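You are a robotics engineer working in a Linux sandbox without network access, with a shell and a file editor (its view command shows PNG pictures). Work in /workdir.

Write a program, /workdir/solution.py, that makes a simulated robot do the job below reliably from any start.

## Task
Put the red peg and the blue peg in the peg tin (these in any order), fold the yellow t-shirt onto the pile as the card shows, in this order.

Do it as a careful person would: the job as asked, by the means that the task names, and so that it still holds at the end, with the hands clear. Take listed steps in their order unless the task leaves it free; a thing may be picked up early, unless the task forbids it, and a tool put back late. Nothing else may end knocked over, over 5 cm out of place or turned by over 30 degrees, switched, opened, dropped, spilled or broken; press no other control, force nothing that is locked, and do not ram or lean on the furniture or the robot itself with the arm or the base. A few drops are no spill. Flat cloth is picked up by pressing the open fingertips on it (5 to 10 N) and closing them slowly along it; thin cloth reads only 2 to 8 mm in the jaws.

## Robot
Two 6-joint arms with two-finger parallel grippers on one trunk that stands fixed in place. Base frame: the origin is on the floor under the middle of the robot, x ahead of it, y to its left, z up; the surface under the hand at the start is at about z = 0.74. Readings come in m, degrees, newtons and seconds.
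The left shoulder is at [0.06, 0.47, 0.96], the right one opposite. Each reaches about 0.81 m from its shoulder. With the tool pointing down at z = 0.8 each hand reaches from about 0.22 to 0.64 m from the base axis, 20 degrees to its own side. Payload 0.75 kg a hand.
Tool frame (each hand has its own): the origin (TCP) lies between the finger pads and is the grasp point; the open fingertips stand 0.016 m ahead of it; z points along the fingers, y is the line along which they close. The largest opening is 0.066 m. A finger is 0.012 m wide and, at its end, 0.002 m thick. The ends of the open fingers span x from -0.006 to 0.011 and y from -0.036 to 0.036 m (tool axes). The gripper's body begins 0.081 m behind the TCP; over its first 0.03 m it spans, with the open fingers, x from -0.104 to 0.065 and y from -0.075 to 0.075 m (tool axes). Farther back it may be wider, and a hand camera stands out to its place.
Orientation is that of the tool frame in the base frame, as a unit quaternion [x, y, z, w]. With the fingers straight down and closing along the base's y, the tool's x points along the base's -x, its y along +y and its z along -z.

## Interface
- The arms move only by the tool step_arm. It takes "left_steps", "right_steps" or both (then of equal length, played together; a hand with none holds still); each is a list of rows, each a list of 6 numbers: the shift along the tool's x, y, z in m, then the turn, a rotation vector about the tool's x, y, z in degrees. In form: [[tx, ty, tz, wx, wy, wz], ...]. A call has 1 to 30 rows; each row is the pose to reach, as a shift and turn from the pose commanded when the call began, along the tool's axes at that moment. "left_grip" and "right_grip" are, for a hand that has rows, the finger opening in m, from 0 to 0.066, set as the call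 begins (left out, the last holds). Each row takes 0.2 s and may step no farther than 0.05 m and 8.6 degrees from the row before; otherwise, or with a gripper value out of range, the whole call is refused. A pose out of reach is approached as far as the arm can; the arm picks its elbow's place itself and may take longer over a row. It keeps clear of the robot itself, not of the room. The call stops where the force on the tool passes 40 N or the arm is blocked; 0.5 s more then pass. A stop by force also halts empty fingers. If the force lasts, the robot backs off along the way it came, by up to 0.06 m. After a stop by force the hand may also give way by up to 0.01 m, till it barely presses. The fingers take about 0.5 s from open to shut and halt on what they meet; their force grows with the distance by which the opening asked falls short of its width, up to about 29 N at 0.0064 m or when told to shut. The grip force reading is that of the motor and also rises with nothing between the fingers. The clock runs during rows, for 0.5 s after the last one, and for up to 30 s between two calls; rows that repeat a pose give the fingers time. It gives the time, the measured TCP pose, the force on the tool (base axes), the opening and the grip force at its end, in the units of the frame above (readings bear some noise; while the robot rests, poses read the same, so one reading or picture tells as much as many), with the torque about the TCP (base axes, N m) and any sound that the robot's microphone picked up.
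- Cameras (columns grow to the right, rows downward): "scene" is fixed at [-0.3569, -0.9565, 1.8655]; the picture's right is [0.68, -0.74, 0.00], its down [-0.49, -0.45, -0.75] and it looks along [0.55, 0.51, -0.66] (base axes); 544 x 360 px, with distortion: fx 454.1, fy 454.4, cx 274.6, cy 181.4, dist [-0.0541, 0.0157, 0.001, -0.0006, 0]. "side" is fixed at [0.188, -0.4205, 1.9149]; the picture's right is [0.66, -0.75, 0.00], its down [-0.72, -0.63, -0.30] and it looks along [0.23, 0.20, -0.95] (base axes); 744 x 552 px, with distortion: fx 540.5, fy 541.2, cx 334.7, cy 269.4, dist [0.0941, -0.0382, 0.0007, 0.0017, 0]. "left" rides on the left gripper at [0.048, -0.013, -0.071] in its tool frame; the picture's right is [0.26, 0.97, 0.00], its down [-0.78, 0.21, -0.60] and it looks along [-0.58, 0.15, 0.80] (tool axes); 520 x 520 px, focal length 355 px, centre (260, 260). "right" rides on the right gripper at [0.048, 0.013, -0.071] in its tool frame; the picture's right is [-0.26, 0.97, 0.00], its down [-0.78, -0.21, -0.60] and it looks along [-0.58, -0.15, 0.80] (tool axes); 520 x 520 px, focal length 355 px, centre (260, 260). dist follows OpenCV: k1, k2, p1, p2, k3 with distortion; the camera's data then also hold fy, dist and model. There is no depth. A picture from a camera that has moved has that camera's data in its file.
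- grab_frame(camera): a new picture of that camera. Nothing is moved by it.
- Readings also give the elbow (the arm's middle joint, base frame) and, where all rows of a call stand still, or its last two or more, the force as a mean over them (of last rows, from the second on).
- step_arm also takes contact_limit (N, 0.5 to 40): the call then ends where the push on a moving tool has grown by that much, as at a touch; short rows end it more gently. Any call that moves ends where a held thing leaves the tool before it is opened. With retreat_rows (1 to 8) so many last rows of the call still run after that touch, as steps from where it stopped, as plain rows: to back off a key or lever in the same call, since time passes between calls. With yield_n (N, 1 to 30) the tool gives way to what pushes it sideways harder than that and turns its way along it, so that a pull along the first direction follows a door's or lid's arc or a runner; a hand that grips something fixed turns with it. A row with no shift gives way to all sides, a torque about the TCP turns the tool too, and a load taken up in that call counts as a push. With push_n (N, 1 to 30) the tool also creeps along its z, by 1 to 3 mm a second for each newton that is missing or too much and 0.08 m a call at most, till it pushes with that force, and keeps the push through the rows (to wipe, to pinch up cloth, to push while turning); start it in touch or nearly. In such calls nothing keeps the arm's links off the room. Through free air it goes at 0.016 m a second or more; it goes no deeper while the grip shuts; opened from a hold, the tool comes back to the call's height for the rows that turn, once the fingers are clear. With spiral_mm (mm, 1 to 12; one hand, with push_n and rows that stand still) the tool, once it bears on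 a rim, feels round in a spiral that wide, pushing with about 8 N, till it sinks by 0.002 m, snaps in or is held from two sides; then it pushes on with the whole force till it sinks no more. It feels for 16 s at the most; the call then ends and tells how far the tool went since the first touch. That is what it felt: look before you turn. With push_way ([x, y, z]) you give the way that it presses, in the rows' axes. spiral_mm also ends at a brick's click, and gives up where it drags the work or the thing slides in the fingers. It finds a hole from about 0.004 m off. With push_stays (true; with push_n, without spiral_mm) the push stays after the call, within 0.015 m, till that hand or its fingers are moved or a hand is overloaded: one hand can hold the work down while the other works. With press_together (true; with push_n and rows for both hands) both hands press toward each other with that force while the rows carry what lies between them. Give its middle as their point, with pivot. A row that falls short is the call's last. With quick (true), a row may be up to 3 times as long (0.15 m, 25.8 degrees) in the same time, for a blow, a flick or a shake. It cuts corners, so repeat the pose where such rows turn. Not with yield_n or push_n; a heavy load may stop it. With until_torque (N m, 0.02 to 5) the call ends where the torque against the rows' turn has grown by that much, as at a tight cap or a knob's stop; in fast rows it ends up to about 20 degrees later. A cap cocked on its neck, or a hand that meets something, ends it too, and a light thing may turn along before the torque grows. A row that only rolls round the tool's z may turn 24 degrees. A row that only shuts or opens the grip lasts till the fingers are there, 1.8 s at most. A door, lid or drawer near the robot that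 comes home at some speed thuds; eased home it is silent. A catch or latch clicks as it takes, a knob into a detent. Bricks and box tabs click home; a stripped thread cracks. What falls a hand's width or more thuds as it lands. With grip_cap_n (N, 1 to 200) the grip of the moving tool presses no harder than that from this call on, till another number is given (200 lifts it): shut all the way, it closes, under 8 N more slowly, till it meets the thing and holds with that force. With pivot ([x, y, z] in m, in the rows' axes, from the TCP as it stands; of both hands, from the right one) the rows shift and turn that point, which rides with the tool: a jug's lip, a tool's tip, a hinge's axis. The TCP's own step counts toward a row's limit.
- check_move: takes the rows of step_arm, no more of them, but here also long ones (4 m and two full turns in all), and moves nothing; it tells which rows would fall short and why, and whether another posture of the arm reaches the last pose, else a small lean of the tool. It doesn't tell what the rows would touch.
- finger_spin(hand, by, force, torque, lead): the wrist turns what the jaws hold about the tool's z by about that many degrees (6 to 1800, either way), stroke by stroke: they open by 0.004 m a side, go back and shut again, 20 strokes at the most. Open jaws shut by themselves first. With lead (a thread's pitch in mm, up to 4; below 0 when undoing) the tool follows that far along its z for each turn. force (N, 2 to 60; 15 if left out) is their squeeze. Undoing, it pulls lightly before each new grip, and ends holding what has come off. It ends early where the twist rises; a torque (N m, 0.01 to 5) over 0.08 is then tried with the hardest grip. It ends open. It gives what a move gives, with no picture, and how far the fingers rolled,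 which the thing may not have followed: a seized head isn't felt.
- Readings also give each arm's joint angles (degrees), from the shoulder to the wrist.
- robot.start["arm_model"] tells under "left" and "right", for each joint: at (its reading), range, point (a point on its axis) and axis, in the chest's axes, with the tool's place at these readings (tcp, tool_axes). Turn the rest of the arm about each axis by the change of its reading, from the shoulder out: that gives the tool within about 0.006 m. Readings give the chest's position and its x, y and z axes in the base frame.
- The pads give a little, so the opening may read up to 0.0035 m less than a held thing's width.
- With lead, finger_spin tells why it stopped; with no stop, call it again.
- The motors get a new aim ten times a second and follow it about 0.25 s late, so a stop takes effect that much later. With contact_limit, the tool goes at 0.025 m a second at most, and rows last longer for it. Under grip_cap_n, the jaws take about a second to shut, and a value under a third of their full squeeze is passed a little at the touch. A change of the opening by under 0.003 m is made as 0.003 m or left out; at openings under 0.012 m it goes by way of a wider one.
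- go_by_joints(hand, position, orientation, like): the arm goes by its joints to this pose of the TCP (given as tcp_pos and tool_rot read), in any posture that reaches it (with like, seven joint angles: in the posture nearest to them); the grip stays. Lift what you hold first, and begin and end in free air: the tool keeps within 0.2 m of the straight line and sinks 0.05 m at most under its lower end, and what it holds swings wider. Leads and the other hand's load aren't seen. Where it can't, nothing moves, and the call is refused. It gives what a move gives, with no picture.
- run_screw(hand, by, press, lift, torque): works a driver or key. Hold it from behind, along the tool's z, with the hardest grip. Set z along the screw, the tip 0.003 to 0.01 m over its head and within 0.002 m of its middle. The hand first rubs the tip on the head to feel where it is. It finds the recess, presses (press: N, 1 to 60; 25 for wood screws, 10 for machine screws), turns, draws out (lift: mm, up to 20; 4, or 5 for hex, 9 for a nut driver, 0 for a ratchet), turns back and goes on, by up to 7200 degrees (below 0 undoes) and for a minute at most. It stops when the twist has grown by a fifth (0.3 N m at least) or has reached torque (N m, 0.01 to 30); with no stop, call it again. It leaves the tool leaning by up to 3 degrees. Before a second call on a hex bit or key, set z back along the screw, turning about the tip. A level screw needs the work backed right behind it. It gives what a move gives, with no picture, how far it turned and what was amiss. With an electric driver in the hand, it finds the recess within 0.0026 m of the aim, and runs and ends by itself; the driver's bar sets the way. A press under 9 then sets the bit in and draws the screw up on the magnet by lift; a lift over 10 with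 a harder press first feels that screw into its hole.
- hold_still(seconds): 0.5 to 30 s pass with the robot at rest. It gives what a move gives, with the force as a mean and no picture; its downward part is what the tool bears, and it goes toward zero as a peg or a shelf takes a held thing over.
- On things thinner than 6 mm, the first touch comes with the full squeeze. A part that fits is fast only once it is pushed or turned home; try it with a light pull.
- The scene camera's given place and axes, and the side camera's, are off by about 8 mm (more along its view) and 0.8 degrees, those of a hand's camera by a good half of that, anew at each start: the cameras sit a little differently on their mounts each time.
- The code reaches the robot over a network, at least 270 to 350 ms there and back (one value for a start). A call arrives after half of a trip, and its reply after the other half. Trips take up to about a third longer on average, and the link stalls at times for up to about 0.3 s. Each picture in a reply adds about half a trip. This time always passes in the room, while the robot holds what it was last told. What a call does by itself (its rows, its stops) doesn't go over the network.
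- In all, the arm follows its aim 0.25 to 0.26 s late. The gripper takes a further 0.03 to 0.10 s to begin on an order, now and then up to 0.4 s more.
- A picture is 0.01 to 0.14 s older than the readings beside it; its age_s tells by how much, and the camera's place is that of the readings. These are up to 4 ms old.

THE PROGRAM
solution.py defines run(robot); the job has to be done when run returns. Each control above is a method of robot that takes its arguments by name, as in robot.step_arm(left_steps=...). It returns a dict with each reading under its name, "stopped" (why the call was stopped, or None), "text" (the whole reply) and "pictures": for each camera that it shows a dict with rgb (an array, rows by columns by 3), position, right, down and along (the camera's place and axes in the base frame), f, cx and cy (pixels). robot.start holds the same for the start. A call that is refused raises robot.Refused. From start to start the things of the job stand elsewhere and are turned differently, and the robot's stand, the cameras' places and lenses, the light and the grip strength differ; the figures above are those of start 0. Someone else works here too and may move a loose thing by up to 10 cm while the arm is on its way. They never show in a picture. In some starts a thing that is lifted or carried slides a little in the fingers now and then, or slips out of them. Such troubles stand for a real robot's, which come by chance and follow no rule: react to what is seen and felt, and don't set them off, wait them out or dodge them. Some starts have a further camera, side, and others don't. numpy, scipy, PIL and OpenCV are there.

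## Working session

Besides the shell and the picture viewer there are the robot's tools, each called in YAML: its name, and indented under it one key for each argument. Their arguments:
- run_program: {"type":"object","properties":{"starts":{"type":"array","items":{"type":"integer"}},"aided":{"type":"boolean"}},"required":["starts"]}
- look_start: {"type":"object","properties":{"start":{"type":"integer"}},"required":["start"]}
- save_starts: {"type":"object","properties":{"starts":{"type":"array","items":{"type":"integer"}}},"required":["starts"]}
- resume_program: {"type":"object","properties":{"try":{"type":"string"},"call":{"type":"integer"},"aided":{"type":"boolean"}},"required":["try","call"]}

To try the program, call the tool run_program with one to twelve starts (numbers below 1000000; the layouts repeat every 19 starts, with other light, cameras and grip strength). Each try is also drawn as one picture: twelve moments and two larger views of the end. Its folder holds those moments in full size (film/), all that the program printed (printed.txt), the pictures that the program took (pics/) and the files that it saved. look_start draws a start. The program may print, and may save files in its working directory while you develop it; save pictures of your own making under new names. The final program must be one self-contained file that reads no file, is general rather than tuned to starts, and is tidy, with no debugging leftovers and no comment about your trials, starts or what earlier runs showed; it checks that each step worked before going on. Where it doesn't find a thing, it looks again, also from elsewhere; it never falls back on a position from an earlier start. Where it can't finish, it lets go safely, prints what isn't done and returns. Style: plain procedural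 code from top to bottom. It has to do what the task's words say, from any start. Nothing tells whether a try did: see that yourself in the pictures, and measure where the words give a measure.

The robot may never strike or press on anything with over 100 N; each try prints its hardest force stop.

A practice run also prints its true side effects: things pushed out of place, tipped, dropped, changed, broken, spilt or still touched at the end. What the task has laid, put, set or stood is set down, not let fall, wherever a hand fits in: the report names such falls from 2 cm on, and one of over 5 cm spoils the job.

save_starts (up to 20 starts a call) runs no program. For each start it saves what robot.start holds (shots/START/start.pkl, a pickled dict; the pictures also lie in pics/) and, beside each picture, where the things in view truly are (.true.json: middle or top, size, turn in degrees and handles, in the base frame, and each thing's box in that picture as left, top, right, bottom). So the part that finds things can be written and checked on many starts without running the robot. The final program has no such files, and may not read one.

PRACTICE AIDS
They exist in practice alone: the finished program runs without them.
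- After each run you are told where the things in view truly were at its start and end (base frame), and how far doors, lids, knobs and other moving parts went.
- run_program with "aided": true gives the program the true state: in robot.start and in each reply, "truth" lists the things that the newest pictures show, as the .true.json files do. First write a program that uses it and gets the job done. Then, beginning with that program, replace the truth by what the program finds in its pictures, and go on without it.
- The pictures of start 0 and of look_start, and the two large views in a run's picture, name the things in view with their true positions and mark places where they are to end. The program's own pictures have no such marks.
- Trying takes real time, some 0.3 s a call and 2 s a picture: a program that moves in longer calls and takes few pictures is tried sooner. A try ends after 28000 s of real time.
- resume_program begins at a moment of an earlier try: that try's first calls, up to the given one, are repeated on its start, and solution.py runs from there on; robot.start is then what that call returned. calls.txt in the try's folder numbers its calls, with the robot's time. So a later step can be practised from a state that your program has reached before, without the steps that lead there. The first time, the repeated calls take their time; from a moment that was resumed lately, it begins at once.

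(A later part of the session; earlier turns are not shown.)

```bash
cd /workdir; ls; wc -l src/*; cat src/e_shirt.py
```

```text
apex.py
ba.py
build.sh
cstat.py
exp
fin.py
fin2.py
fl.py
fl2.py
ks.py
last.py
os_.py
pf.py
pg.py
pics
pr.py
pt.py
rp.py
rs.py
runs
sh.py
sh2.py
shots
show.py
show2.py
sm.sh
solution.py
sp.py
src
src_bak26
st.py
start0
sv.py
t1.py
t10.py
t11.py
t12.py
t13.py
t14.py
t15.py
t16.py
t17.py
t18.py
t19.py
t2.py
t20.py
t21.py
t22.py
t23.py
t24.py
t25.py
t26.py
t27.py
t28.py
t29.py
t3.py
t30.py
t31.py
t32.py
t33.py
t34.py
t35.py
t36.py
t4.py
t5.py
t50.py
t51.py
t52.py
t53.py
t54.py
t55.py
t6.py
t60.py
t7.py
t8.py
t9.py
tools.py
v
var
wp.py
   44 src/a_head.py
  303 src/b_see.py
  166 src/c_move.py
  160 src/d_pegs.py
  496 src/e_shirt.py
   76 src/z_dev.py
 1245 total


# ---------------------------------------------------------------- shirt

SLEEVE_END = np.array([0.312, -0.017])          # the pinched place of the left sleeve is laid here
CORNER_TRAVEL = 0.139                           # a corner of the hem is carried this far inward
HEM_TRAVEL = 0.34                               # and its middle this far toward the collar
# The hem's way: share of the distance, height, tilt of the hand.
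HEM_WAY = [(0.04, 0.025, 3), (0.2, 0.07, -12), (0.4, 0.125, -25), (0.6, 0.145, -25), (0.8, 0.125, -20),
           (0.93, 0.08, -10), (1, 0.03, 0)]
# The fingertips' ways in smoothing the hem and the edge that was pinched: place, height.
HEM_STROKE = [(-0.11, 0.045), (-0.08, 0.022), (-0.05, 0.008), (-0.02, 0), (0.015, 0), (0.055, 0), (0.1, 0), (0.115, 0.04)]
EDGE_STROKE = [(0.0, 0.04), (0.015, 0.02), (0.03, 0.006), (0.05, 0), (0.1, 0), (0.115, 0.04)]
# The pinched edge's way in turning over: up (share of the width, height), then across the pile (place, height).
TURN_RISE = [(0, 0.005), (0.08, 0.03), (0.35, 0.08), (0.7, 0.128), (1, 0.155)]
TURN_ACROSS = [(0.115, 0.145), (0.02, 0.12), (-0.04, 0.092)]
LAYING_OFFSET = np.array([0.002, 0.013])        # the hand aims this far off its mark on the pile,
LAYING_DRIFT = np.array([0.002, -0.001])        # and this much more for each degree that its wrist is off sideways
TURN_DISTANCE = 0.27                            # between the middles of the folded shirt and the pile before that
FOLDED_SIZE = np.array([0.218, 0.18])
CORNERS = np.array([(1, 1), (1, -1), (-1, -1), (-1, 1)]) * FOLDED_SIZE / 2
WEIGHT = np.array([-0.01, 0.0])                 # the folded shirt's middle of weight,
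SPREAD = 0.076                                  # and how far its weight lies from there on the mean
# Where its edges hold all its layers together: outward heading, share of the way from the edge's middle.
TUG_PLACES = [*product((180, -90), np.linspace(-0.3, 0.3, 7)), (90, 0.2), (90, 0.3)]
PINCH_LEANS = (0, 2, 3.5)                       # how far the hand leans in each try at pinching a flat edge
CLOSING = (OPEN, 0.05, 0.035, 0.022)            # the stages in which the fingers close on the folded shirt,
NARROW_CLOSING = (0.042, 0.03, 0.02)            # and on its shoulder
TOLERANCE = 0.025


def arc(start, end, first, last, rise, count):
    """Fingertip poses along a half ellipse from one point to another."""
    shares = np.linspace(0, 1, count + 1)[1:]
    return [tips_at(start + (end - start) * (1 - np.cos(np.pi * s)) / 2 + UP * rise * np.sin(np.pi * s),
                    between(first, last, (1 - np.cos(np.pi * s)) / 2)) for s in shares]


def holds_cloth(least=0.0012):
    return least < gap("right") < 0.018


def shut(poses, hold):
    """Shuts the right hand, and again if a stop has halted its fingers."""
    if not move("right", poses, step=0.02, grip=0.0, hold=hold):
        move("right", [], grip=0.0, hold=hold)


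def carry(path, step):
    """Takes the pinched cloth along a path, going on more slowly after a stop.  Tells whether it is still held."""
    for _ in range(3):
        if move("right", path, step=step):
            break
        nearest = int(np.argmin([np.linalg.norm(position - reading("right")[0]) for position, _ in path]))
        path, step = path[min(nearest + 1, len(path) - 1):], 0.6 * step
    return holds_cloth()


def let_go(shift, opening):
    """Opens the right hand a little and brushes the fingers off the cloth."""
    position, orientation = aim("right")
    move("right", [(position, orientation), (position + shift, orientation)], step=0.011, grip=opening)
    position, orientation = aim("right")
    move("right", [(position + UP * 0.05, orientation)], step=0.03)


def survey(pose, u, distance):
    return look("right", on(pose, u, 0), distance, pose[2] + 8)


def close_edge(edge, outward, orientation, z):
    """Looks at an edge of the cloth from just over it and gives where it really is."""
    view = hover("right", edge - 0.015 * way(outward), orientation, 0.065)
    offset = edge_offset(view, edge, outward, z)
    return edge if offset is None else edge + offset * way(outward)


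def pinch_edge(edge, inward, orientation, follow, stages):
    """With one finger on the table just outside an edge and one on the cloth, scoops up all its layers.

    While the fingers close in stages, the hand follows the inner one by this share.  Gives the point where they meet.
    """
    across = orientation[:, 1] * -np.sign(orientation[:, 1] @ inward)

    def outer_tip(width):
        return edge + inward * ((stages[0] - width) * -(across @ inward) * follow - 0.008)

    def stance(width, offset):
        return tips_at(outer_tip(width) - across * width / 2 + offset, orientation)

    move("right", [stance(stages[0], UP * 0.03)], grip=stages[0])
    offset = press(*stance(stages[0], 0), 5.5)
    for width in stages[1:]:
        move("right", [stance(width, offset)], step=0.02, grip=width)
        offset = offset + UP * softness(edge) * max(state["reply"]["right_force"][2] - 15, 0)
    shut([stance(0.006, offset)], 2)
    return outer_tip(0.006)


def pinch_flat(grip, inward, orientation, lean):
    """Lays the open fingertips astride a flat edge, sweeps the outer one in to `grip` and pinches there.

    A lean of the hand sets the outer finger lower, so that it doesn't pass over the cloth.
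    """
    orientation = leaning(orientation, bearing(inward), lean)
    position = tips_at(grip - 0.02 * inward, orientation)[0]
    move("right", [(position + UP * 0.03, orientation)], grip=0.04)
    offset = press(position, orientation, 6)
    move("right", [(position + offset + 0.02 * inward, orientation)], step=0.007, hold=1)
    shut([], 3)
    if not holds_cloth():
        let_go(UP * 0.02, 0.04)
        return False
    return True


def slide(pose, goal, u, v, height):
    """Lays the open fingertips on the cloth at (u, v) and slides it over the table from one pose to another."""
    start, end = on(pose, u, v, height), on(goal, u, v, height)
    first, last = upright("right", [start, start + UP * 0.05], pose[2]), upright("right", [end], goal[2])
    travel("right", *tips_at(start + UP * 0.045, first))
    move("right", [tips_at(start, first)], step=0.012)
    end = end + 0.008 * (end - start) / max(np.linalg.norm(end - start), 0.02)
    move("right", [tips_at(end, last)], step=0.02, hold=1)
    move("right", [tips_at(end + UP * 0.045, last)], step=0.025)


def over_sleeve(shirt, side):
    """A close view of a sleeve.  side: 1 left, -1 right."""
    heading = shirt[2] + SLEEVE_ANGLE * side
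    point = on(shirt, *SLEEVE_GRIP * [1, side]) + 0.02 * way(heading + 90 * side) - 0.03 * way(heading)
    return hover("right", point, upright("right", [point + UP * 0.1], heading), 0.1)


def locate_shirt():
    """Finds the open shirt, and calibrates the right wrist on it."""
    for spot in ((0.42, -0.25), (0.45, -0.1), (0.45, -0.4), (0.55, -0.25)):
        shirt = find_shirt(look("right", at_height(spot, TABLE), 0.5, 12))
        if shirt is None:
            continue
        close = over_sleeve(shirt, -1)
        near = find_sleeve(close, shirt, -1)
        if near is None:
            continue
        left = look("right", on(near, 0.26, 0.19), 0.3)
        above = survey(near, 0.2, 0.48)
        far = find_shirt(above)
        if far is not None:
            return calibrate([above, close, left], far, near, "yellow", SHIRT, TABLE + 0.002)
    return None


def locate_pile(pile=None):
    """Finds the pile from near by, and first from high above if need be."""
    for spot in (None, (0.44, -0.66), (0.44, -0.52), (0.5, -0.8), (0.58, -0.6)):
        if spot is not None:
            pile = find_pile(look("right", at_height(spot, TABLE), 0.42))
        if pile is not None:
            pile = find_pile(look("right", at_height(pile, PILE_TOP), 0.3, pile[2] + 5))
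        if pile is not None:
            return pile
    return None


def fold_corner(shirt, side):
    """Takes a corner of the hem to just beyond the shirt's middle."""
    inward = way(shirt[2] - 90 * side)
    edge = on(shirt, 0.035, 0.167 * side)
    first = upright("right", [edge + UP * z + inward * d for z in (-0.01, 0.06) for d in (0, 0.03)], shirt[2])
    for lean in PINCH_LEANS:
        grip = close_edge(edge, shirt[2] + 90 * side, first, TABLE + 0.002) + 0.025 * inward
        if pinch_flat(grip, inward, first, lean):
            end = grip + CORNER_TRAVEL * inward + UP * 0.015
            held = carry(arc(grip + UP * 0.006, end, first, upright("right", [end + 0.03 * inward], shirt[2]), 0.03, 6), 0.02)
            let_go(0.03 * inward + UP * 0.004, 0.02)
            if held:
                return True
    return False


def fold_sleeve(shirt, side):
    """Lays a sleeve, which has swung toward the hem with its corner, on the shirt's middle."""
    seen = turned(shirt, NECK * [1, side], 17 * side)
    for lean in PINCH_LEANS:
        found = find_sleeve(over_sleeve(seen, side), seen, side, range(-18, 19, 3))
        if found is None:
            continue
        seen = found
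        heading = seen[2] + SLEEVE_ANGLE * side
        grip, inward = on(seen, *SLEEVE_GRIP * [1, side]), way(heading - 90 * side)
        first = upright("right", [grip - UP * 0.015 - inward * d for d in (0, 0.02)], heading)
        if pinch_flat(grip, inward, first, lean):
            end = on(shirt, *SLEEVE_END * [1, side], 0.017)
            beyond, brush = end + 0.008 * way(shirt[2]) + UP * 0.007, 0.03 * way(shirt[2] - 90 * side) + UP * 0.004
            last = upright("right", [beyond, end + brush], shirt[2] - SLEEVE_ANGLE * side)
            held = carry(arc(grip + UP * 0.008, beyond, first, last, 0.049, 8) + [tips_at(end, last)], 0.02)
            let_go(brush, 0.02)
            if held:
                return True
    return False


def working_place(shirt, pile):
    """Where the half folded shirt should lie so that its left sleeve and its hem are within reach."""
    goal = shirt.copy()
    corners = to_base(pile, FOLDED)
    while (np.linalg.norm(to_base(goal, (0.28, 0.175)) - SHOULDER["right"][:2]) > 0.675
           and to_own(goal, corners)[:, 1].max() < -0.15):
        goal[1] -= 0.005
    return goal


def gather(strip, u, amount):
    """Draws the hem toward the collar by pushing up a loose pleat, while the front finger holds the cloth at u."""
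    front, along = on(strip, u, 0, 0.004), way(strip[2])
    orientation = upright("right", [front - 0.04 * along], strip[2], -90)
    travel("right", *tips_at(front - along * OPEN / 2 + UP * 0.04, orientation))
    offset = press(*tips_at(front - along * OPEN / 2, orientation), 5.5)
    for width in (OPEN - amount / 2, OPEN - amount):
        move("right", [tips_at(front - along * width / 2 + offset, orientation)], step=0.02, grip=width)
    move("right", [tips_at(front - along * width / 2 + UP * 0.05, orientation)], step=0.02)


def close_hem(hem, heading):
    over = upright("right", [hem + 0.015 * way(heading) + UP * 0.065], heading, -90)
    return close_edge(hem, heading + 180, over, TABLE + 0.004)


def fold_hem_up(strip, length):
    """Pinches the hem's middle and rolls it forward, low over the shirt, to the shoulders."""
    hem, along = on(strip, -length / 2, 0.004, 0.001), way(strip[2])
    end = on(strip, HEM_TRAVEL - length / 2, 0.009, 0.001)
    pleat = -0.045 + 0.5 * (0.28 - hem[0])
    for limit in (0.272, 0.26, 0.25):
        if hem[0] > limit:
            break
        gather(strip, pleat, min(0.284 - hem[0], 0.045))
        hem, pleat = close_hem(hem + along * min(0.275 - hem[0], 0.035), strip[2]), pleat - 0.03
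    for _ in range(3):
        hem = close_hem(hem, strip[2])
        first = upright("right", [hem + (OPEN / 2 - 0.017) * along], strip[2], -90, 7)
        grip = pinch_edge(hem, along, first, 0.8, OPEN * np.array([1, 0.8, 0.6, 0.4, 0.25]))
        if holds_cloth(0.002):
            break
        let_go(UP * 0.02, 0.05)
    else:
        return False

    def stop(share, height, tilt):
        point = grip + (end - (grip - hem) - grip) * share + UP * height
        return tips_at(point, upright("right", [point, point + 0.03 * along], strip[2], -90, tilt))

    held = carry([stop(*knot) for knot in HEM_WAY[:3]], 0.03)
    end = end - along * np.clip(18 * (gap("right") - 0.007), 0, 0.04)       # a thick pinch holds more of the length
    held = held and carry([stop(*knot) for knot in HEM_WAY[3:]], 0.03)
    beyond = end - (grip - hem) + 0.05 * along + UP * 0.032
    last = upright("right", [beyond, beyond + UP * 0.05], strip[2], -90)
    move("right", [aim("right"), tips_at(beyond, last)], step=0.011, grip=0.025)
    move("right", [tips_at(beyond + UP * 0.05, last)], step=0.03)
    return held


def comb(pose, stroke, height):
    """Draws the open fingertips just over the folded shirt, along a pose's heading, to lay flat what stands up."""
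    points = [point for point in (on(pose, u, 0, height + z) for u, z in stroke) if point[0] > 0.235]
    orientation = upright("right", points, pose[2])
    travel("right", *tips_at(points[0], orientation))
    for point in points[1:]:
        trail = state["right"][0] - reading("right")[0]
        move("right", [tips_at(point + trail, orientation)], step=0.015)


def turning_place(pile, table_edge):
    """Where the folded shirt should lie before it is turned over: square with the pile, on its left."""
    goal = np.array([*to_base(pile, (0, TURN_DISTANCE)), pile[2]])
    goal[0] += max(0.0, table_edge - to_base(goal, FOLDED)[:, 0].min())
    return goal


def turning_path(packet, width, depth, pile, tilt, slant):
    """Tool poses that stand the folded shirt up on its right edge and draw it, turned over, onto the pile.

    depth: how far inside its left edge it is pinched.  slant: how far the fingers lean back at the end.
    """
    pinch, edge = 0.0004 * slant, -width / 2 - 0.0005 * slant
    du, dv = LAYING_OFFSET + LAYING_DRIFT * state["right_error"][1]
    stops = [(on(packet, pinch, -width / 2 + (width - depth) * (1 - share), z), packet[2], -20 + (20 + slant) * share)
             for share, z in TURN_RISE]
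    stops += [(on(pile, pinch + du, v + dv, z), pile[2], slant)
              for v, z in TURN_ACROSS + [(edge + depth, 0.06), (edge - 0.015, 0.07)]]
    return [tips_at(point, leaning(facing(heading, tilt), heading + 90, lean)) for point, heading, lean in stops]


def turn_onto_pile(packet, width, pile):
    """Pinches the folded shirt's left edge, swings it up and over, and lays it down across the pile."""
    for tilt, slant in sorted(product(range(0, 34, 3), (18, 12, 6, 0)), key=lambda pair: 1.5 * pair[0] - pair[1]):
        path = turning_path(packet, width, 0.015, pile, tilt, slant)
        if all(feasible("right", *pose) for pose in path):
            break
    position, first = path[0]
    pinch, inward = to_own(packet, position + TIP * first[:, 2])[0], way(packet[2] - 90)
    for _ in range(3):
        edge = close_edge(on(packet, pinch, width / 2, 0.001), packet[2] + 90, first, TABLE + 0.008)
        grip = pinch_edge(edge, inward, first, 0.45, CLOSING)
        if holds_cloth(0.004):
            break
        move("right", [(reading("right")[0] + UP * 0.015, first)], step=0.01)
        let_go(UP * 0.02, OPEN)
    else:
        return False
    packet = np.array([*to_base((edge[0], edge[1], packet[2]), (-pinch, -width / 2)), packet[2]])
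    path = turning_path(packet, width, (grip - edge) @ inward, pile, tilt, slant)
    held = carry(path[1:-1], 0.03)
    let_go(path[-1][0] - path[-2][0], 0.035)
    return held


def askew(packet, pile):
    """How far the worst corner of the folded shirt lies from its place on the pile."""
    return np.abs(to_own(pile, to_base(packet, CORNERS)) - CORNERS).max()


def tugged(packet, place, pull):
    """The pose that the folded shirt takes when a place on it is drawn aside, both given in its own frame."""
    lever = np.array([[0, -1], [1, 0]]) @ (place - WEIGHT) / SPREAD
    turn = lever @ pull / (1 + lever @ lever)
    return turned(np.array([*to_base(packet, pull - turn * lever), packet[2]]), WEIGHT, np.degrees(turn / SPREAD))


def plan_tug(packet, size, pile):
    """The place on the shirt's edge, its outward heading and the pull that best square the shirt on the pile.

    The pile has to show beside that place, for the outer finger to stand on.  None if no pull gains much.
    """
    least, plan = askew(packet, pile) - 0.006, None
    for outward, along in TUG_PLACES:
        if outward != -90 and askew(packet, pile) < 0.022:                  # a pinch on the other edges leaves a dent
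            continue
        place = (unit(outward) / 2 + along * unit(outward + 90)) * size
        if (FOLDED_SIZE / 2 * unit(outward) - to_own(pile, to_base(packet, place))) @ unit(outward) < 0.008:
            continue
        for angle, length in product(range(-60, 61, 10), np.arange(0.008, 0.04, 0.003)):
            pull = length * unit(outward + angle)
            cost = askew(tugged(packet, place - 0.025 * unit(outward), pull), pile) + 0.03 * length + 0.005 * (outward != -90)
            if cost < least:
                least, plan = cost, (place, outward, pull)
    return plan


def tug(packet, place, outward, pull, follow=0.8, stages=CLOSING, inset=0.0):
    """Pinches an edge of the shirt on the pile and draws it aside."""
    edge, inward = on(packet, *place, PILE_TOP - TABLE + 0.001), -way(packet[2] + outward)
    roll = -90 if outward == 180 else 0
    choices = [leaning(facing(packet[2], tilt, roll), bearing(inward), 7) for tilt in sorted(range(-20, 45), key=abs)]
    first = next((c for c in choices if feasible("right", *tips_at(edge, c))), choices[0])
    last = Rotation.from_euler("z", tugged(packet, place, pull)[2] - packet[2], degrees=True).as_matrix() @ first
    edge = close_edge(edge, packet[2] + outward, first, PILE_TOP + 0.015)
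    pinch_edge(edge + inset * inward, inward, first, follow, stages)
    start = reading("right")[0]
    end = start + on(packet, *pull) - on(packet, 0, 0) + 0.004 * inward     # the pinch itself draws the edge out a little
    move("right", [(start + UP * 0.02, first), (end + UP * 0.02, last), (end + UP * 0.008, last)], step=0.01)
    let_go(UP * 0.012 - 0.03 * inward, 0.035)


def cover_hem(packet, size, cloth, pile):
    """Draws the right shoulder over the hem, if that shows beside it.  Tells whether it did."""
    u, v = to_own(pile, cloth).T
    place = to_own(pile, packet)[0] + size[0] / 2 - 0.032
    shoulder, hem = (np.max(-v[part], initial=0) for part in (np.abs(u - place) < 0.005, (u > 0) & (u < place)))
    if not (0.01 < hem - shoulder < 0.045 and shoulder < FOLDED_SIZE[1] / 2):
        return False
    pull = min(hem, 0.102) - shoulder + 0.003
    tug(pile, np.array([place, -shoulder]), -90, np.array([0, -pull]), 0.6, NARROW_CLOSING, max(shoulder - 0.081, 0))
    return True


def smooth_on(pile):
    """Strokes flat the edge by which the shirt was carried onto the pile."""
    for u in (-0.028, 0):
        comb(np.array([*to_base(pile, (u, 0)), pile[2] - 90]), EDGE_STROKE, PILE_TOP - TABLE + 0.033)


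def measure_on_pile(pile):
    return measure_cloth(look("right", at_height(pile, PILE_TOP), 0.36, pile[2] + 5), PILE_TOP + 0.012, pile)


def bring_to(packet, goal):
    """Slides the folded shirt till it lies near a pose.  Gives its pose and size, or None."""
    for attempt in range(4):
        found = measure_cloth(survey(packet, 0, 0.36), TABLE + 0.012, packet)
        if found is None:
            return None
        packet, size, _ = found
        if (np.linalg.norm(goal[:2] - packet[:2]) < 0.03 and abs(goal[2] - packet[2]) < 10) or attempt == 3:
            return packet, size
        slide(packet, goal, 0, 0, 0.006)
        packet = goal


def fold_sides_in(shirt, pile):
    """Gives the pose and size of the strip that this leaves, or None."""
    if not (fold_corner(shirt, -1) and fold_sleeve(shirt, -1)):
        return None
    for attempt in range(3):
        shirt = find_shirt(look("right", on(shirt, 0.19, 0.05), 0.48, shirt[2] + 8), -0.04)
        if shirt is None:
            return None
        goal = working_place(shirt, pile)
        if np.linalg.norm(goal[:2] - shirt[:2]) < 0.018 or attempt == 2:
            break
        for u in (0.33, 0.11):
            slide(shirt, goal, u, -0.04, -0.002)
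        shirt = goal
    if not (fold_corner(shirt, 1) and fold_sleeve(shirt, 1)):
        return None
    strip = np.array([*to_base(shirt, (0.22, 0)), shirt[2]])
    return measure_cloth(survey(strip, -0.03, 0.48), TABLE + 0.006, strip)


def fold_shirt():
    """Gives None when the shirt lies folded on the pile, else what is amiss."""
    shirt = locate_shirt()
    if shirt is None:
        return "the t-shirt was not found"
    pile = locate_pile()
    if pile is None:
        return "the pile was not found"

    found = fold_sides_in(shirt, pile)
    if found is None or found[1][1] > FOLDED_SIZE[1] + TOLERANCE:
        return "the t-shirt's sides are not folded in"
    strip, size, _ = found

    if not fold_hem_up(strip, size[0]):
        return "the t-shirt's hem could not be held"
    goal = turning_place(pile, shirt[0] - 0.02)
    found = bring_to(np.array([*to_base(strip, (0.11, 0)), strip[2]]), goal)
    for ahead, height in ((0, 0.032), (0.02, 0.028)):
        if found is not None:
            comb(np.array([*to_base(found[0], (ahead, 0)), found[0][2]]), HEM_STROKE, height)
            found = bring_to(found[0], goal)
    if found is None or np.any(found[1] > FOLDED_SIZE + [2 * TOLERANCE, TOLERANCE]):
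        return "the t-shirt's hem is not folded up"
    packet, size = found

    pile = locate_pile(pile)
    if pile is None:
        return "the pile was not found again"
    if not turn_onto_pile(packet, size[1], pile):
        return "the folded t-shirt could not be held"
    smooth_on(pile)
    found = measure_on_pile(pile)
    if found is not None and cover_hem(*found, pile):
        found = measure_on_pile(pile)
    for _ in range(2):
        plan = None if found is None or askew(found[0], pile) < 0.016 else plan_tug(*found[:2], pile)
        if plan is None:
            break
        tug(found[0], *plan)
        found = measure_on_pile(pile)
    if found is None:
        return "the folded t-shirt is not on the pile"
    if askew(found[0], pile) > TOLERANCE or np.abs(found[1] - FOLDED_SIZE).max() > TOLERANCE:
        return "the folded t-shirt does not lie square on the pile"
    return None


# ---------------------------------------------------------------- the job

def park(hand):
    travel(hand, np.array([0.34, -0.43 * MIRROR[hand], 1.06]), facing(0))


def run(robot):
    state.clear()
    state.update(robot=robot, reply=robot.start)
    for hand in SHOULDER:
        state[hand] = reading(hand)
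        if hand in robot.start["pictures"]:
            make_view(hand, robot.start["pictures"][hand], *reading(hand))

    park("left")
    shirt = locate_shirt()
    park("right")
    if shirt is not None:
        calibrate_left(shirt)

    missing = put_pegs_in_tin()
    park("left")
    if missing:
        print("Not done: the tin lacks the " + " and the ".join(missing) + " peg, and the t-shirt is not folded.")
        return

    problem = fold_shirt()
    park("right")
    print("Done." if problem is None else "Not done: " + problem + ".")
```

```bash
cd /workdir; cat src/a_head.py src/c_move.py src/d_pegs.py
```

```text
"""Puts two pegs in their tin, then folds a t-shirt onto a pile.

The left hand does the pegs and the right hand the shirt.  Everything is found with the hand
cameras: first from above, then from close by just before the fingers touch it.
"""
from itertools import product

import cv2
import numpy as np
from scipy.optimize import least_squares
from scipy.spatial.transform import Rotation

TABLE = 0.74
UP = np.array([0.0, 0.0, 1.0])
OPEN = 0.066
TIP = 0.016                                     # the fingertips stand this far ahead of the TCP
SHOULDER = {"left": np.array([0.06, 0.47, 0.96]), "right": np.array([0.06, -0.47, 0.96])}
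MIRROR = {"left": -1, "right": 1}

# Outlines in each thing's own frame.  For garments the first axis runs from hem to collar.
HALF_SHIRT = [(0.0, 0.168), (0.262, 0.168), (0.249, 0.21), (0.342, 0.262), (0.415, 0.14),
              (0.435, 0.075), (0.45, 0.06), (0.435, 0.0)]
SHIRT = np.array(HALF_SHIRT + [(u, -v) for u, v in HALF_SHIRT[-2::-1]])
NECK = np.array([0.44, 0.06])                   # the left end of the collar
SLEEVE_GRIP = np.array([0.317, 0.209])          # the place pinched on the left sleeve
SLEEVE_ANGLE = 27.3
HALF_FOLDED = [(-0.108, 0.0), (-0.105, 0.075), (-0.093, 0.085), (0.0, 0.089), (0.093, 0.089), (0.098, 0.064),
               (0.11, 0.052), (0.098, 0.02)]
FOLDED = np.array(HALF_FOLDED + [(u, -v) for u, v in HALF_FOLDED[:0:-1]])
HALF_TIN = [(0.07, 0.029), (0.064, 0.035), (-0.064, 0.035), (-0.07, 0.029)]
TIN = np.array(HALF_TIN + [(-u, -v) for u, v in HALF_TIN])
TIN_RIM = TABLE + 0.035
PEG_TOP = TABLE + 0.016
PILE_TOP = TABLE + 0.042

FOCAL, CENTRE = 355.0, np.array([260, 260])     # of the hand cameras, in pixels
WOOD = np.array([0.27, 0.32])                   # the table's usual colour: log of red to green, and of green to blue
# The open fingers in the right hand's picture, tip corner first; the left hand's is its mirror image.
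FINGERS = [np.array([(141, 222), (155, 248), (103, 580), (-60, 580), (-60, 326)]),
           np.array([(378, 165), (381, 198), (580, 560), (580, 179)])]
# What the left hand's fingers and a peg between them hide of its picture.
HELD_PEG = np.array([(-60, 250), (205, 165), (240, -60), (440, -60), (365, 190), (580, 340), (580, 580), (-60, 580)])

state = {}


# ---------------------------------------------------------------- arms

def facing(heading, tilt=0.0, roll=0.0):
    """Fingers down, closing across the heading; tilt swings their tips toward the heading."""
    return (Rotation.from_euler("ZY", [heading, -tilt], degrees=True).as_matrix() @ np.diag([-1.0, 1, -1])
            @ Rotation.from_euler("z", roll, degrees=True).as_matrix())


def leaning(orientation, direction, angle):
    """The same orientation with the fingertips swung toward a direction."""
    return Rotation.from_rotvec(np.radians(angle) * at_height(unit(direction - 90), 0)).as_matrix() @ orientation


def between(first, second, share):
    return first @ Rotation.from_rotvec(Rotation.from_matrix(first.T @ second).as_rotvec() * share).as_matrix()


def tips_at(point, orientation):
    """The tool's pose that puts the middle between its fingertips at a point."""
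    return np.asarray(point, float) - TIP * orientation[:, 2], orientation


def as_read(hand, position, orientation):
    return position, wrist_error(hand, position, orientation).T @ orientation


def joint_angles(hand, position, orientation):
    """Shoulder, elbow and wrist pitch for a pose as it is read."""
    upper, fore = 0.3059, 0.3
    wrist = position - 0.2 * orientation[:, 2] - SHOULDER[hand]
    radius = np.hypot(wrist[0], wrist[1])
    elbow = np.arccos(np.clip((wrist @ wrist - upper ** 2 - fore ** 2) / (2 * upper * fore), -1, 1))
    shoulder = np.arctan2(radius, wrist[2]) - np.arctan2(fore * np.sin(elbow), upper + fore * np.cos(elbow))
    forearm = at_height(wrist[:2] / radius * np.sin(shoulder + elbow), np.cos(shoulder + elbow))
    return np.degrees([shoulder, elbow, np.arccos(forearm @ orientation[:, 2])]) + [-11.3, 11.3, 0]


def feasible(hand, position, orientation):
    """Whether the arm reaches a pose with the gripper's body clear of the robot's stand."""
    read = as_read(hand, position, orientation)[1]
    shoulder, elbow, wrist = joint_angles(hand, position, read)
    corners = np.array([(x, y, -0.081) for x in (-0.104, 0.065) for y in (-0.075, 0.075)])
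    body = np.concatenate([corners @ orientation.T, corners @ read.T]) + position
    return shoulder < 68 and elbow > 30 and wrist < 122 and bool(np.all((body[:, 0] > 0.175) | (body[:, 2] > 0.92)))


def upright(hand, points, heading, roll=0.0, tilt=0.0):
    """The orientation at a heading, as near to a tilt as may be, with which the fingertips reach all the points."""
    choices = [facing(heading, tilt + change, roll) for change in sorted(range(-20, 91), key=abs)]
    return next((c for c in choices if all(feasible(hand, *tips_at(p, c)) for p in points)), choices[0])


def reading(hand):
    reply = state["reply"]
    return np.array(reply[hand + "_tcp_pos"]), Rotation.from_quat(reply[hand + "_tool_rot"]).as_matrix()


def aim(hand):
    """The pose last commanded."""
    position, orientation = state[hand]
    return position, wrist_error(hand, position, orientation) @ orientation


def gap(hand):
    return state["reply"][hand + "_finger_gap"]


def holds_peg():
    return 0.008 < gap("left") < 0.022


def move(hand, poses, step=0.045, grip=None, hold=0):
    """Takes the tool through poses, slowly where its joints have far to go.  Tells whether it got there."""
    rows = [state[hand]]
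    for pose in poses:
        (p0, r0), (p1, r1) = rows[-1], as_read(hand, *pose)
        shares = np.linspace(0, 1, 21)
        joints = np.array([joint_angles(hand, p0 + (p1 - p0) * s, between(r0, r1, s)) for s in shares])
        least = max(np.linalg.norm(p1 - p0) / step, np.degrees(Rotation.from_matrix(r0.T @ r1).magnitude()) / 8.4) / 20
        cost = np.concatenate([[0], np.cumsum(np.maximum(np.abs(np.diff(joints[:, :2], axis=0)).max(1) / 8, least + 1e-9))])
        count = max(1, int(np.ceil(cost[-1] - 1e-6)))
        rows += [(p0 + (p1 - p0) * s, between(r0, r1, s))
                 for s in np.interp(np.linspace(0, cost[-1], count + 1)[1:], cost, shares)]
    rows = (rows[1:] or rows) + rows[-1:] * hold
    for first in range(0, len(rows), 30):
        p0, r0 = state[hand]
        order = {hand + "_steps": [[*(r0.T @ (p - p0)).tolist(),
                                    *Rotation.from_matrix(r0.T @ r).as_rotvec(degrees=True).tolist()]
                                   for p, r in rows[first:first + 30]]}
        if grip is not None:
            order[hand + "_grip"] = float(min(grip, OPEN))
        try:
            reply = state["reply"] = state["robot"].step_arm(**order)
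        except state["robot"].Refused:
            return False
        if reply["stopped"] or "out of reach" in reply["text"]:
            state[hand] = reading(hand)
            return False
        state[hand] = rows[first:first + 30][-1]
    return True


def travel(hand, position, orientation):
    """Goes to a pose by a way that stays well over the table and what is on it.  Empty fingers open."""
    here, turned = aim(hand)
    safe, grip = (TIN_RIM + 0.06, None) if hand == "left" and holds_peg() else (TABLE + 0.12, OPEN)
    stops = []
    if np.linalg.norm((position - here)[:2]) > 0.05 or position[2] > safe + 0.005:
        if here[2] < safe - 0.01:
            stops.append((at_height(here[:2] - 0.02 * unit(bearing(here - SHOULDER[hand])), safe), turned))
        if position[2] < safe - 0.01:
            stops.append((at_height(position, safe), orientation))
    if not move(hand, stops + [(position, orientation)], grip=grip):
        move(hand, [(position, orientation)], step=0.025, grip=grip)


def lag(hand):
    """How far the tool is short of its command, sideways."""
    return at_height(state[hand][0] - reading(hand)[0], 0)


def softness(position):
    """How far the right hand gives way upward for each newton."""
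    return np.sum((position - SHOULDER["right"])[:2] ** 2) / 210


def press(position, orientation, force):
    """Lowers the right hand, coming from just above, till it presses with this force at about this pose.

    Gives the offset from that pose that it is then aiming at.
    """
    move("right", [(position + UP * 0.012, orientation)], step=0.012)
    idle = state["reply"]["right_force"][2]
    offset = 0.7 * lag("right") - UP * 0.6 * force * softness(position)
    for _ in range(8):
        move("right", [(position + offset, orientation)], step=0.006)
        missing = force - max(state["reply"]["right_force"][2] - idle, 0)
        if missing < 2:
            break
        offset = offset - UP * np.clip(missing * softness(position), 0.002, 0.008)
    return aim("right")[0] - position


def take_picture(hand):
    reply = state["reply"] = {**state["reply"], **state["robot"].grab_frame(camera=hand)}
    return make_view(hand, reply["pictures"][hand], *reading(hand), gap(hand) > OPEN - 0.003)


def look(hand, point, distance, heading=None):
    """Aims the hand's camera at a point, as nearly from above as the arm allows, and takes a picture."""
    heading = bearing(point - SHOULDER[hand]) if heading is None else heading
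    offset = np.array([0.048 - 0.44 * distance, (0.013 - 0.115 * distance) * MIRROR[hand], 0.89 * distance - 0.071])
    for tilt in range(-20, 50, 3):
        orientation = facing(heading, tilt)
        if feasible(hand, point - orientation @ offset, orientation):
            break
    travel(hand, point - orientation @ offset, orientation)
    return take_picture(hand)


def hover(hand, point, orientation, height=0.06):
    """Holds the open fingertips over a point and takes a picture."""
    travel(hand, *tips_at(point + UP * height, orientation))
    return take_picture(hand)


# ---------------------------------------------------------------- pegs

PEG_AREA = ((0.44, 0.12), (0.25, 0.36))         # middle and half size of the left hand's part of the table
PEG_LOOKOUTS = [(0.38, 0.15), (0.36, 0.0), (0.38, 0.28), (0.33, -0.1), (0.52, 0.1), (0.3, 0.1), (0.52, 0.3)]


def calibrate_left(shirt):
    """Finds the left wrist's error from the shirt, whose true pose the right hand has measured."""
    views = [look("left", on(shirt, u, v), 0.42) for u, v in ((0.28, 0.2), (0.12, 0.14))]
    guesses = [(pitch, side, 0) for pitch in (-4, 0, 4) for side in (-4, 0, 4)]
    fit_outline(views, "yellow", SHIRT, TABLE + 0.002, shirt, freedom=0, wrists=guesses)
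    agree = max(search_outline(view, "yellow", SHIRT, TABLE + 0.002, shirt, 0.004, [0], 0.004)[1] for view in views)
    if agree < 0.8 or np.abs(state["left_error"]).max() > 9:
        state["left_error"] = np.zeros(3)


def heading_of(orientation):
    return bearing(orientation[:, 1]) - 90


def reaches(point, orientation):
    return all(feasible("left", *tips_at(point + UP * z, orientation)) for z in (-0.004, 0.07))


def grip_over(point, axis):
    """An orientation of the left hand that closes across an axis at a point; None if out of reach."""
    outward = bearing(point - SHOULDER["left"])
    now = np.clip(wrap(heading_of(aim("left")[1]) - outward), -60, 60)
    roll = now + wrap(axis - outward - now, 180)
    rolls = [roll, wrap(roll + 180)] if abs(now) < 35 and abs(roll) > 55 else [roll]
    for angle, roll, direction in product(range(0, 31, 3), rolls, (outward, outward / 2 - 90, 180)):
        orientation = leaning(facing(outward + roll), direction, angle)
        if reaches(point, orientation):
            return orientation
    return None


def locate_tin(tin=None):
    """Finds the tin from close by, and from above if need be.  Gives its pose and the close view, or None."""
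    heading = 0 if tin is None else tin[2]
    for spot in [None] + PEG_LOOKOUTS:
        if spot is not None:
            tin = find_tin(look("left", at_height(spot, TABLE), 0.4), PEG_AREA[0], 0.33)
        for _ in range(3):
            orientation = None if tin is None else grip_over(at_height(tin, TIN_RIM), tin[2])
            if orientation is None:
                break
            view = hover("left", at_height(tin[:2] + 0.035 * orientation[:2, 0], TIN_RIM), orientation, 0.045)
            before, tin = tin, find_tin(view, tin, 0.12)
            if tin is not None and np.linalg.norm(tin[:2] - before[:2]) < 0.015:
                return np.array([*tin[:2], heading + wrap(tin[2] - heading, 180)]), view
    return None


def in_tin(view, colour, tin):
    """The place of a peg's head in the tin's frame; None if it isn't seen in there."""
    places = [to_own(tin, head.mean(0)) for head in blobs(view, colour, PEG_TOP + 0.004, tin, 0.1, 0.001) if len(head) > 60]
    return next((place for place in places if np.all(np.abs(place) < (0.066, 0.033))), None)


def locate_peg(colour, hint=None):
    """Finds a peg from above, then from just over it.  Gives its pose, or None."""
    for spot in ([] if hint is None else [hint[:2]]) + PEG_LOOKOUTS:
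        peg = find_peg(look("left", at_height(spot, TABLE), 0.38), colour, *PEG_AREA)
        for _ in range(3):
            orientation = None if peg is None else grip_over(at_height(peg, TABLE), peg[2])
            if orientation is None:
                break
            view = hover("left", at_height(peg[:2] - 0.025 * unit(heading_of(orientation)), TABLE), orientation, 0.065)
            before, peg = peg, find_peg(view, colour, peg, 0.15)
            if peg is not None and np.linalg.norm(peg[:2] - before[:2]) < 0.02:
                return peg
    return None


def lower_to(point, orientation, entry=None, grip=None):
    """Brings the left hand's fingertips down to a point, allowing for how the arm trails its command.

    Down to the height of the tin's rim they keep over `entry`.  Gives how far above the point they came to rest.
    """
    entry = point if entry is None else entry
    move("left", [tips_at(entry + UP * height, orientation) for height in (0.07, 0.045)], step=0.03, grip=grip)
    trail = np.zeros(3)
    for stop in (entry + UP * 0.033, entry + UP * 0.021, point + UP * 0.015, point, point):
        trail = 0.3 * trail + 0.7 * (state["left"][0] - reading("left")[0])
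        move("left", [tips_at(stop + trail, orientation)], step=0.012)
        short = reading("left")[0][2] - tips_at(point, orientation)[0][2]
        if short < 0.004 or state["reply"]["left_force"][2] > 10:
            break
    return short


def lift_left(grip=None):
    move("left", [(at_height(reading("left")[0], TIN_RIM + 0.06), aim("left")[1])], step=0.02, grip=grip)


def tin_stayed(tin, orientation):
    """Looks past the peg in the hand at one end of the tin, and tells whether that is still in its place."""
    rim = at_height(tin, TIN_RIM)
    choices = [leaning(orientation, bearing(rim - SHOULDER["left"]), angle) for angle in range(0, 21, 4)]
    poses = [(rim - choice @ (-0.055, -0.062, 0.096), choice) for choice in choices]
    travel("left", *next((pose for pose in poses if feasible("left", *pose)), poses[0]))
    return search_outline(take_picture("left"), "green", TIN, TIN_RIM, tin, 0.008, [0], 0.001)[1] > 0.75


def carry_peg(peg, tin, offset):
    """Takes a peg by its middle and lays it in the tin, `offset` from the middle line, or else back on the table.

    Gives the place where the hand ended.
    """
    home = at_height(peg, TABLE + 0.003)
    grasp = grip_over(home, peg[2])
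    if grasp is None:
        return peg
    lower_to(home, grasp, grip=0.042)
    move("left", [], grip=0.0, hold=2)
    for allowed in (0.011, 0.017):                                          # at last it may lie on the other peg
        lift_left()
        slot, entry = (on(tin, 0, v, 0.009) for v in (offset, np.clip(offset, -0.012, 0.012)))
        release = grip_over(slot, tin[2])
        if release is None or not (holds_peg() and tin_stayed(tin, release) and holds_peg()):
            break
        leant = leaning(release, tin[2] + 90 * np.sign(offset), 12)          # keeps the outer finger off the wall
        if reaches(slot, leant):
            release = leant
        slant = UP * 0.045 * abs((release @ grasp.T @ way(peg[2]))[2])      # one end of the peg hangs this much lower
        if lower_to(slot + slant, release, entry + slant) < allowed:
            move("left", [], grip=gap("left") + 0.008, hold=1)
            break
        offset += 0.003 * np.sign(offset)
    if holds_peg():
        lift_left()
        travel("left", *tips_at(home + UP * 0.07, grasp))
        lower_to(home, grasp)
        move("left", [], grip=0.03, hold=1)
    lift_left(max(gap("left"), 0.022))
    return reading("left")[0]


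def put_pegs_in_tin():
    """Gives the colours of the pegs that are not seen in the tin at the end."""
    missing, tin, hints = ["red", "blue"], None, {}
    for attempt in range(9):
        found = locate_tin(tin)
        if found is None:
            break
        tin, view = found
        places = {colour: in_tin(view, colour, tin) if colour in hints else None for colour in ("red", "blue")}
        missing = [colour for colour, place in places.items() if place is None]
        if not missing or attempt == 8:
            break
        colour = missing[attempt // 3 % len(missing)]
        peg = locate_peg(colour, hints.get(colour))
        if peg is not None:
            taken = [place[1] for place in places.values() if place is not None]
            offset = np.copysign(np.clip(0.026 - abs(taken[0]), 0.012, 0.021), -taken[0]) if taken else 0.012
            hints[colour] = carry_peg(peg, tin, offset)
    return missing
```

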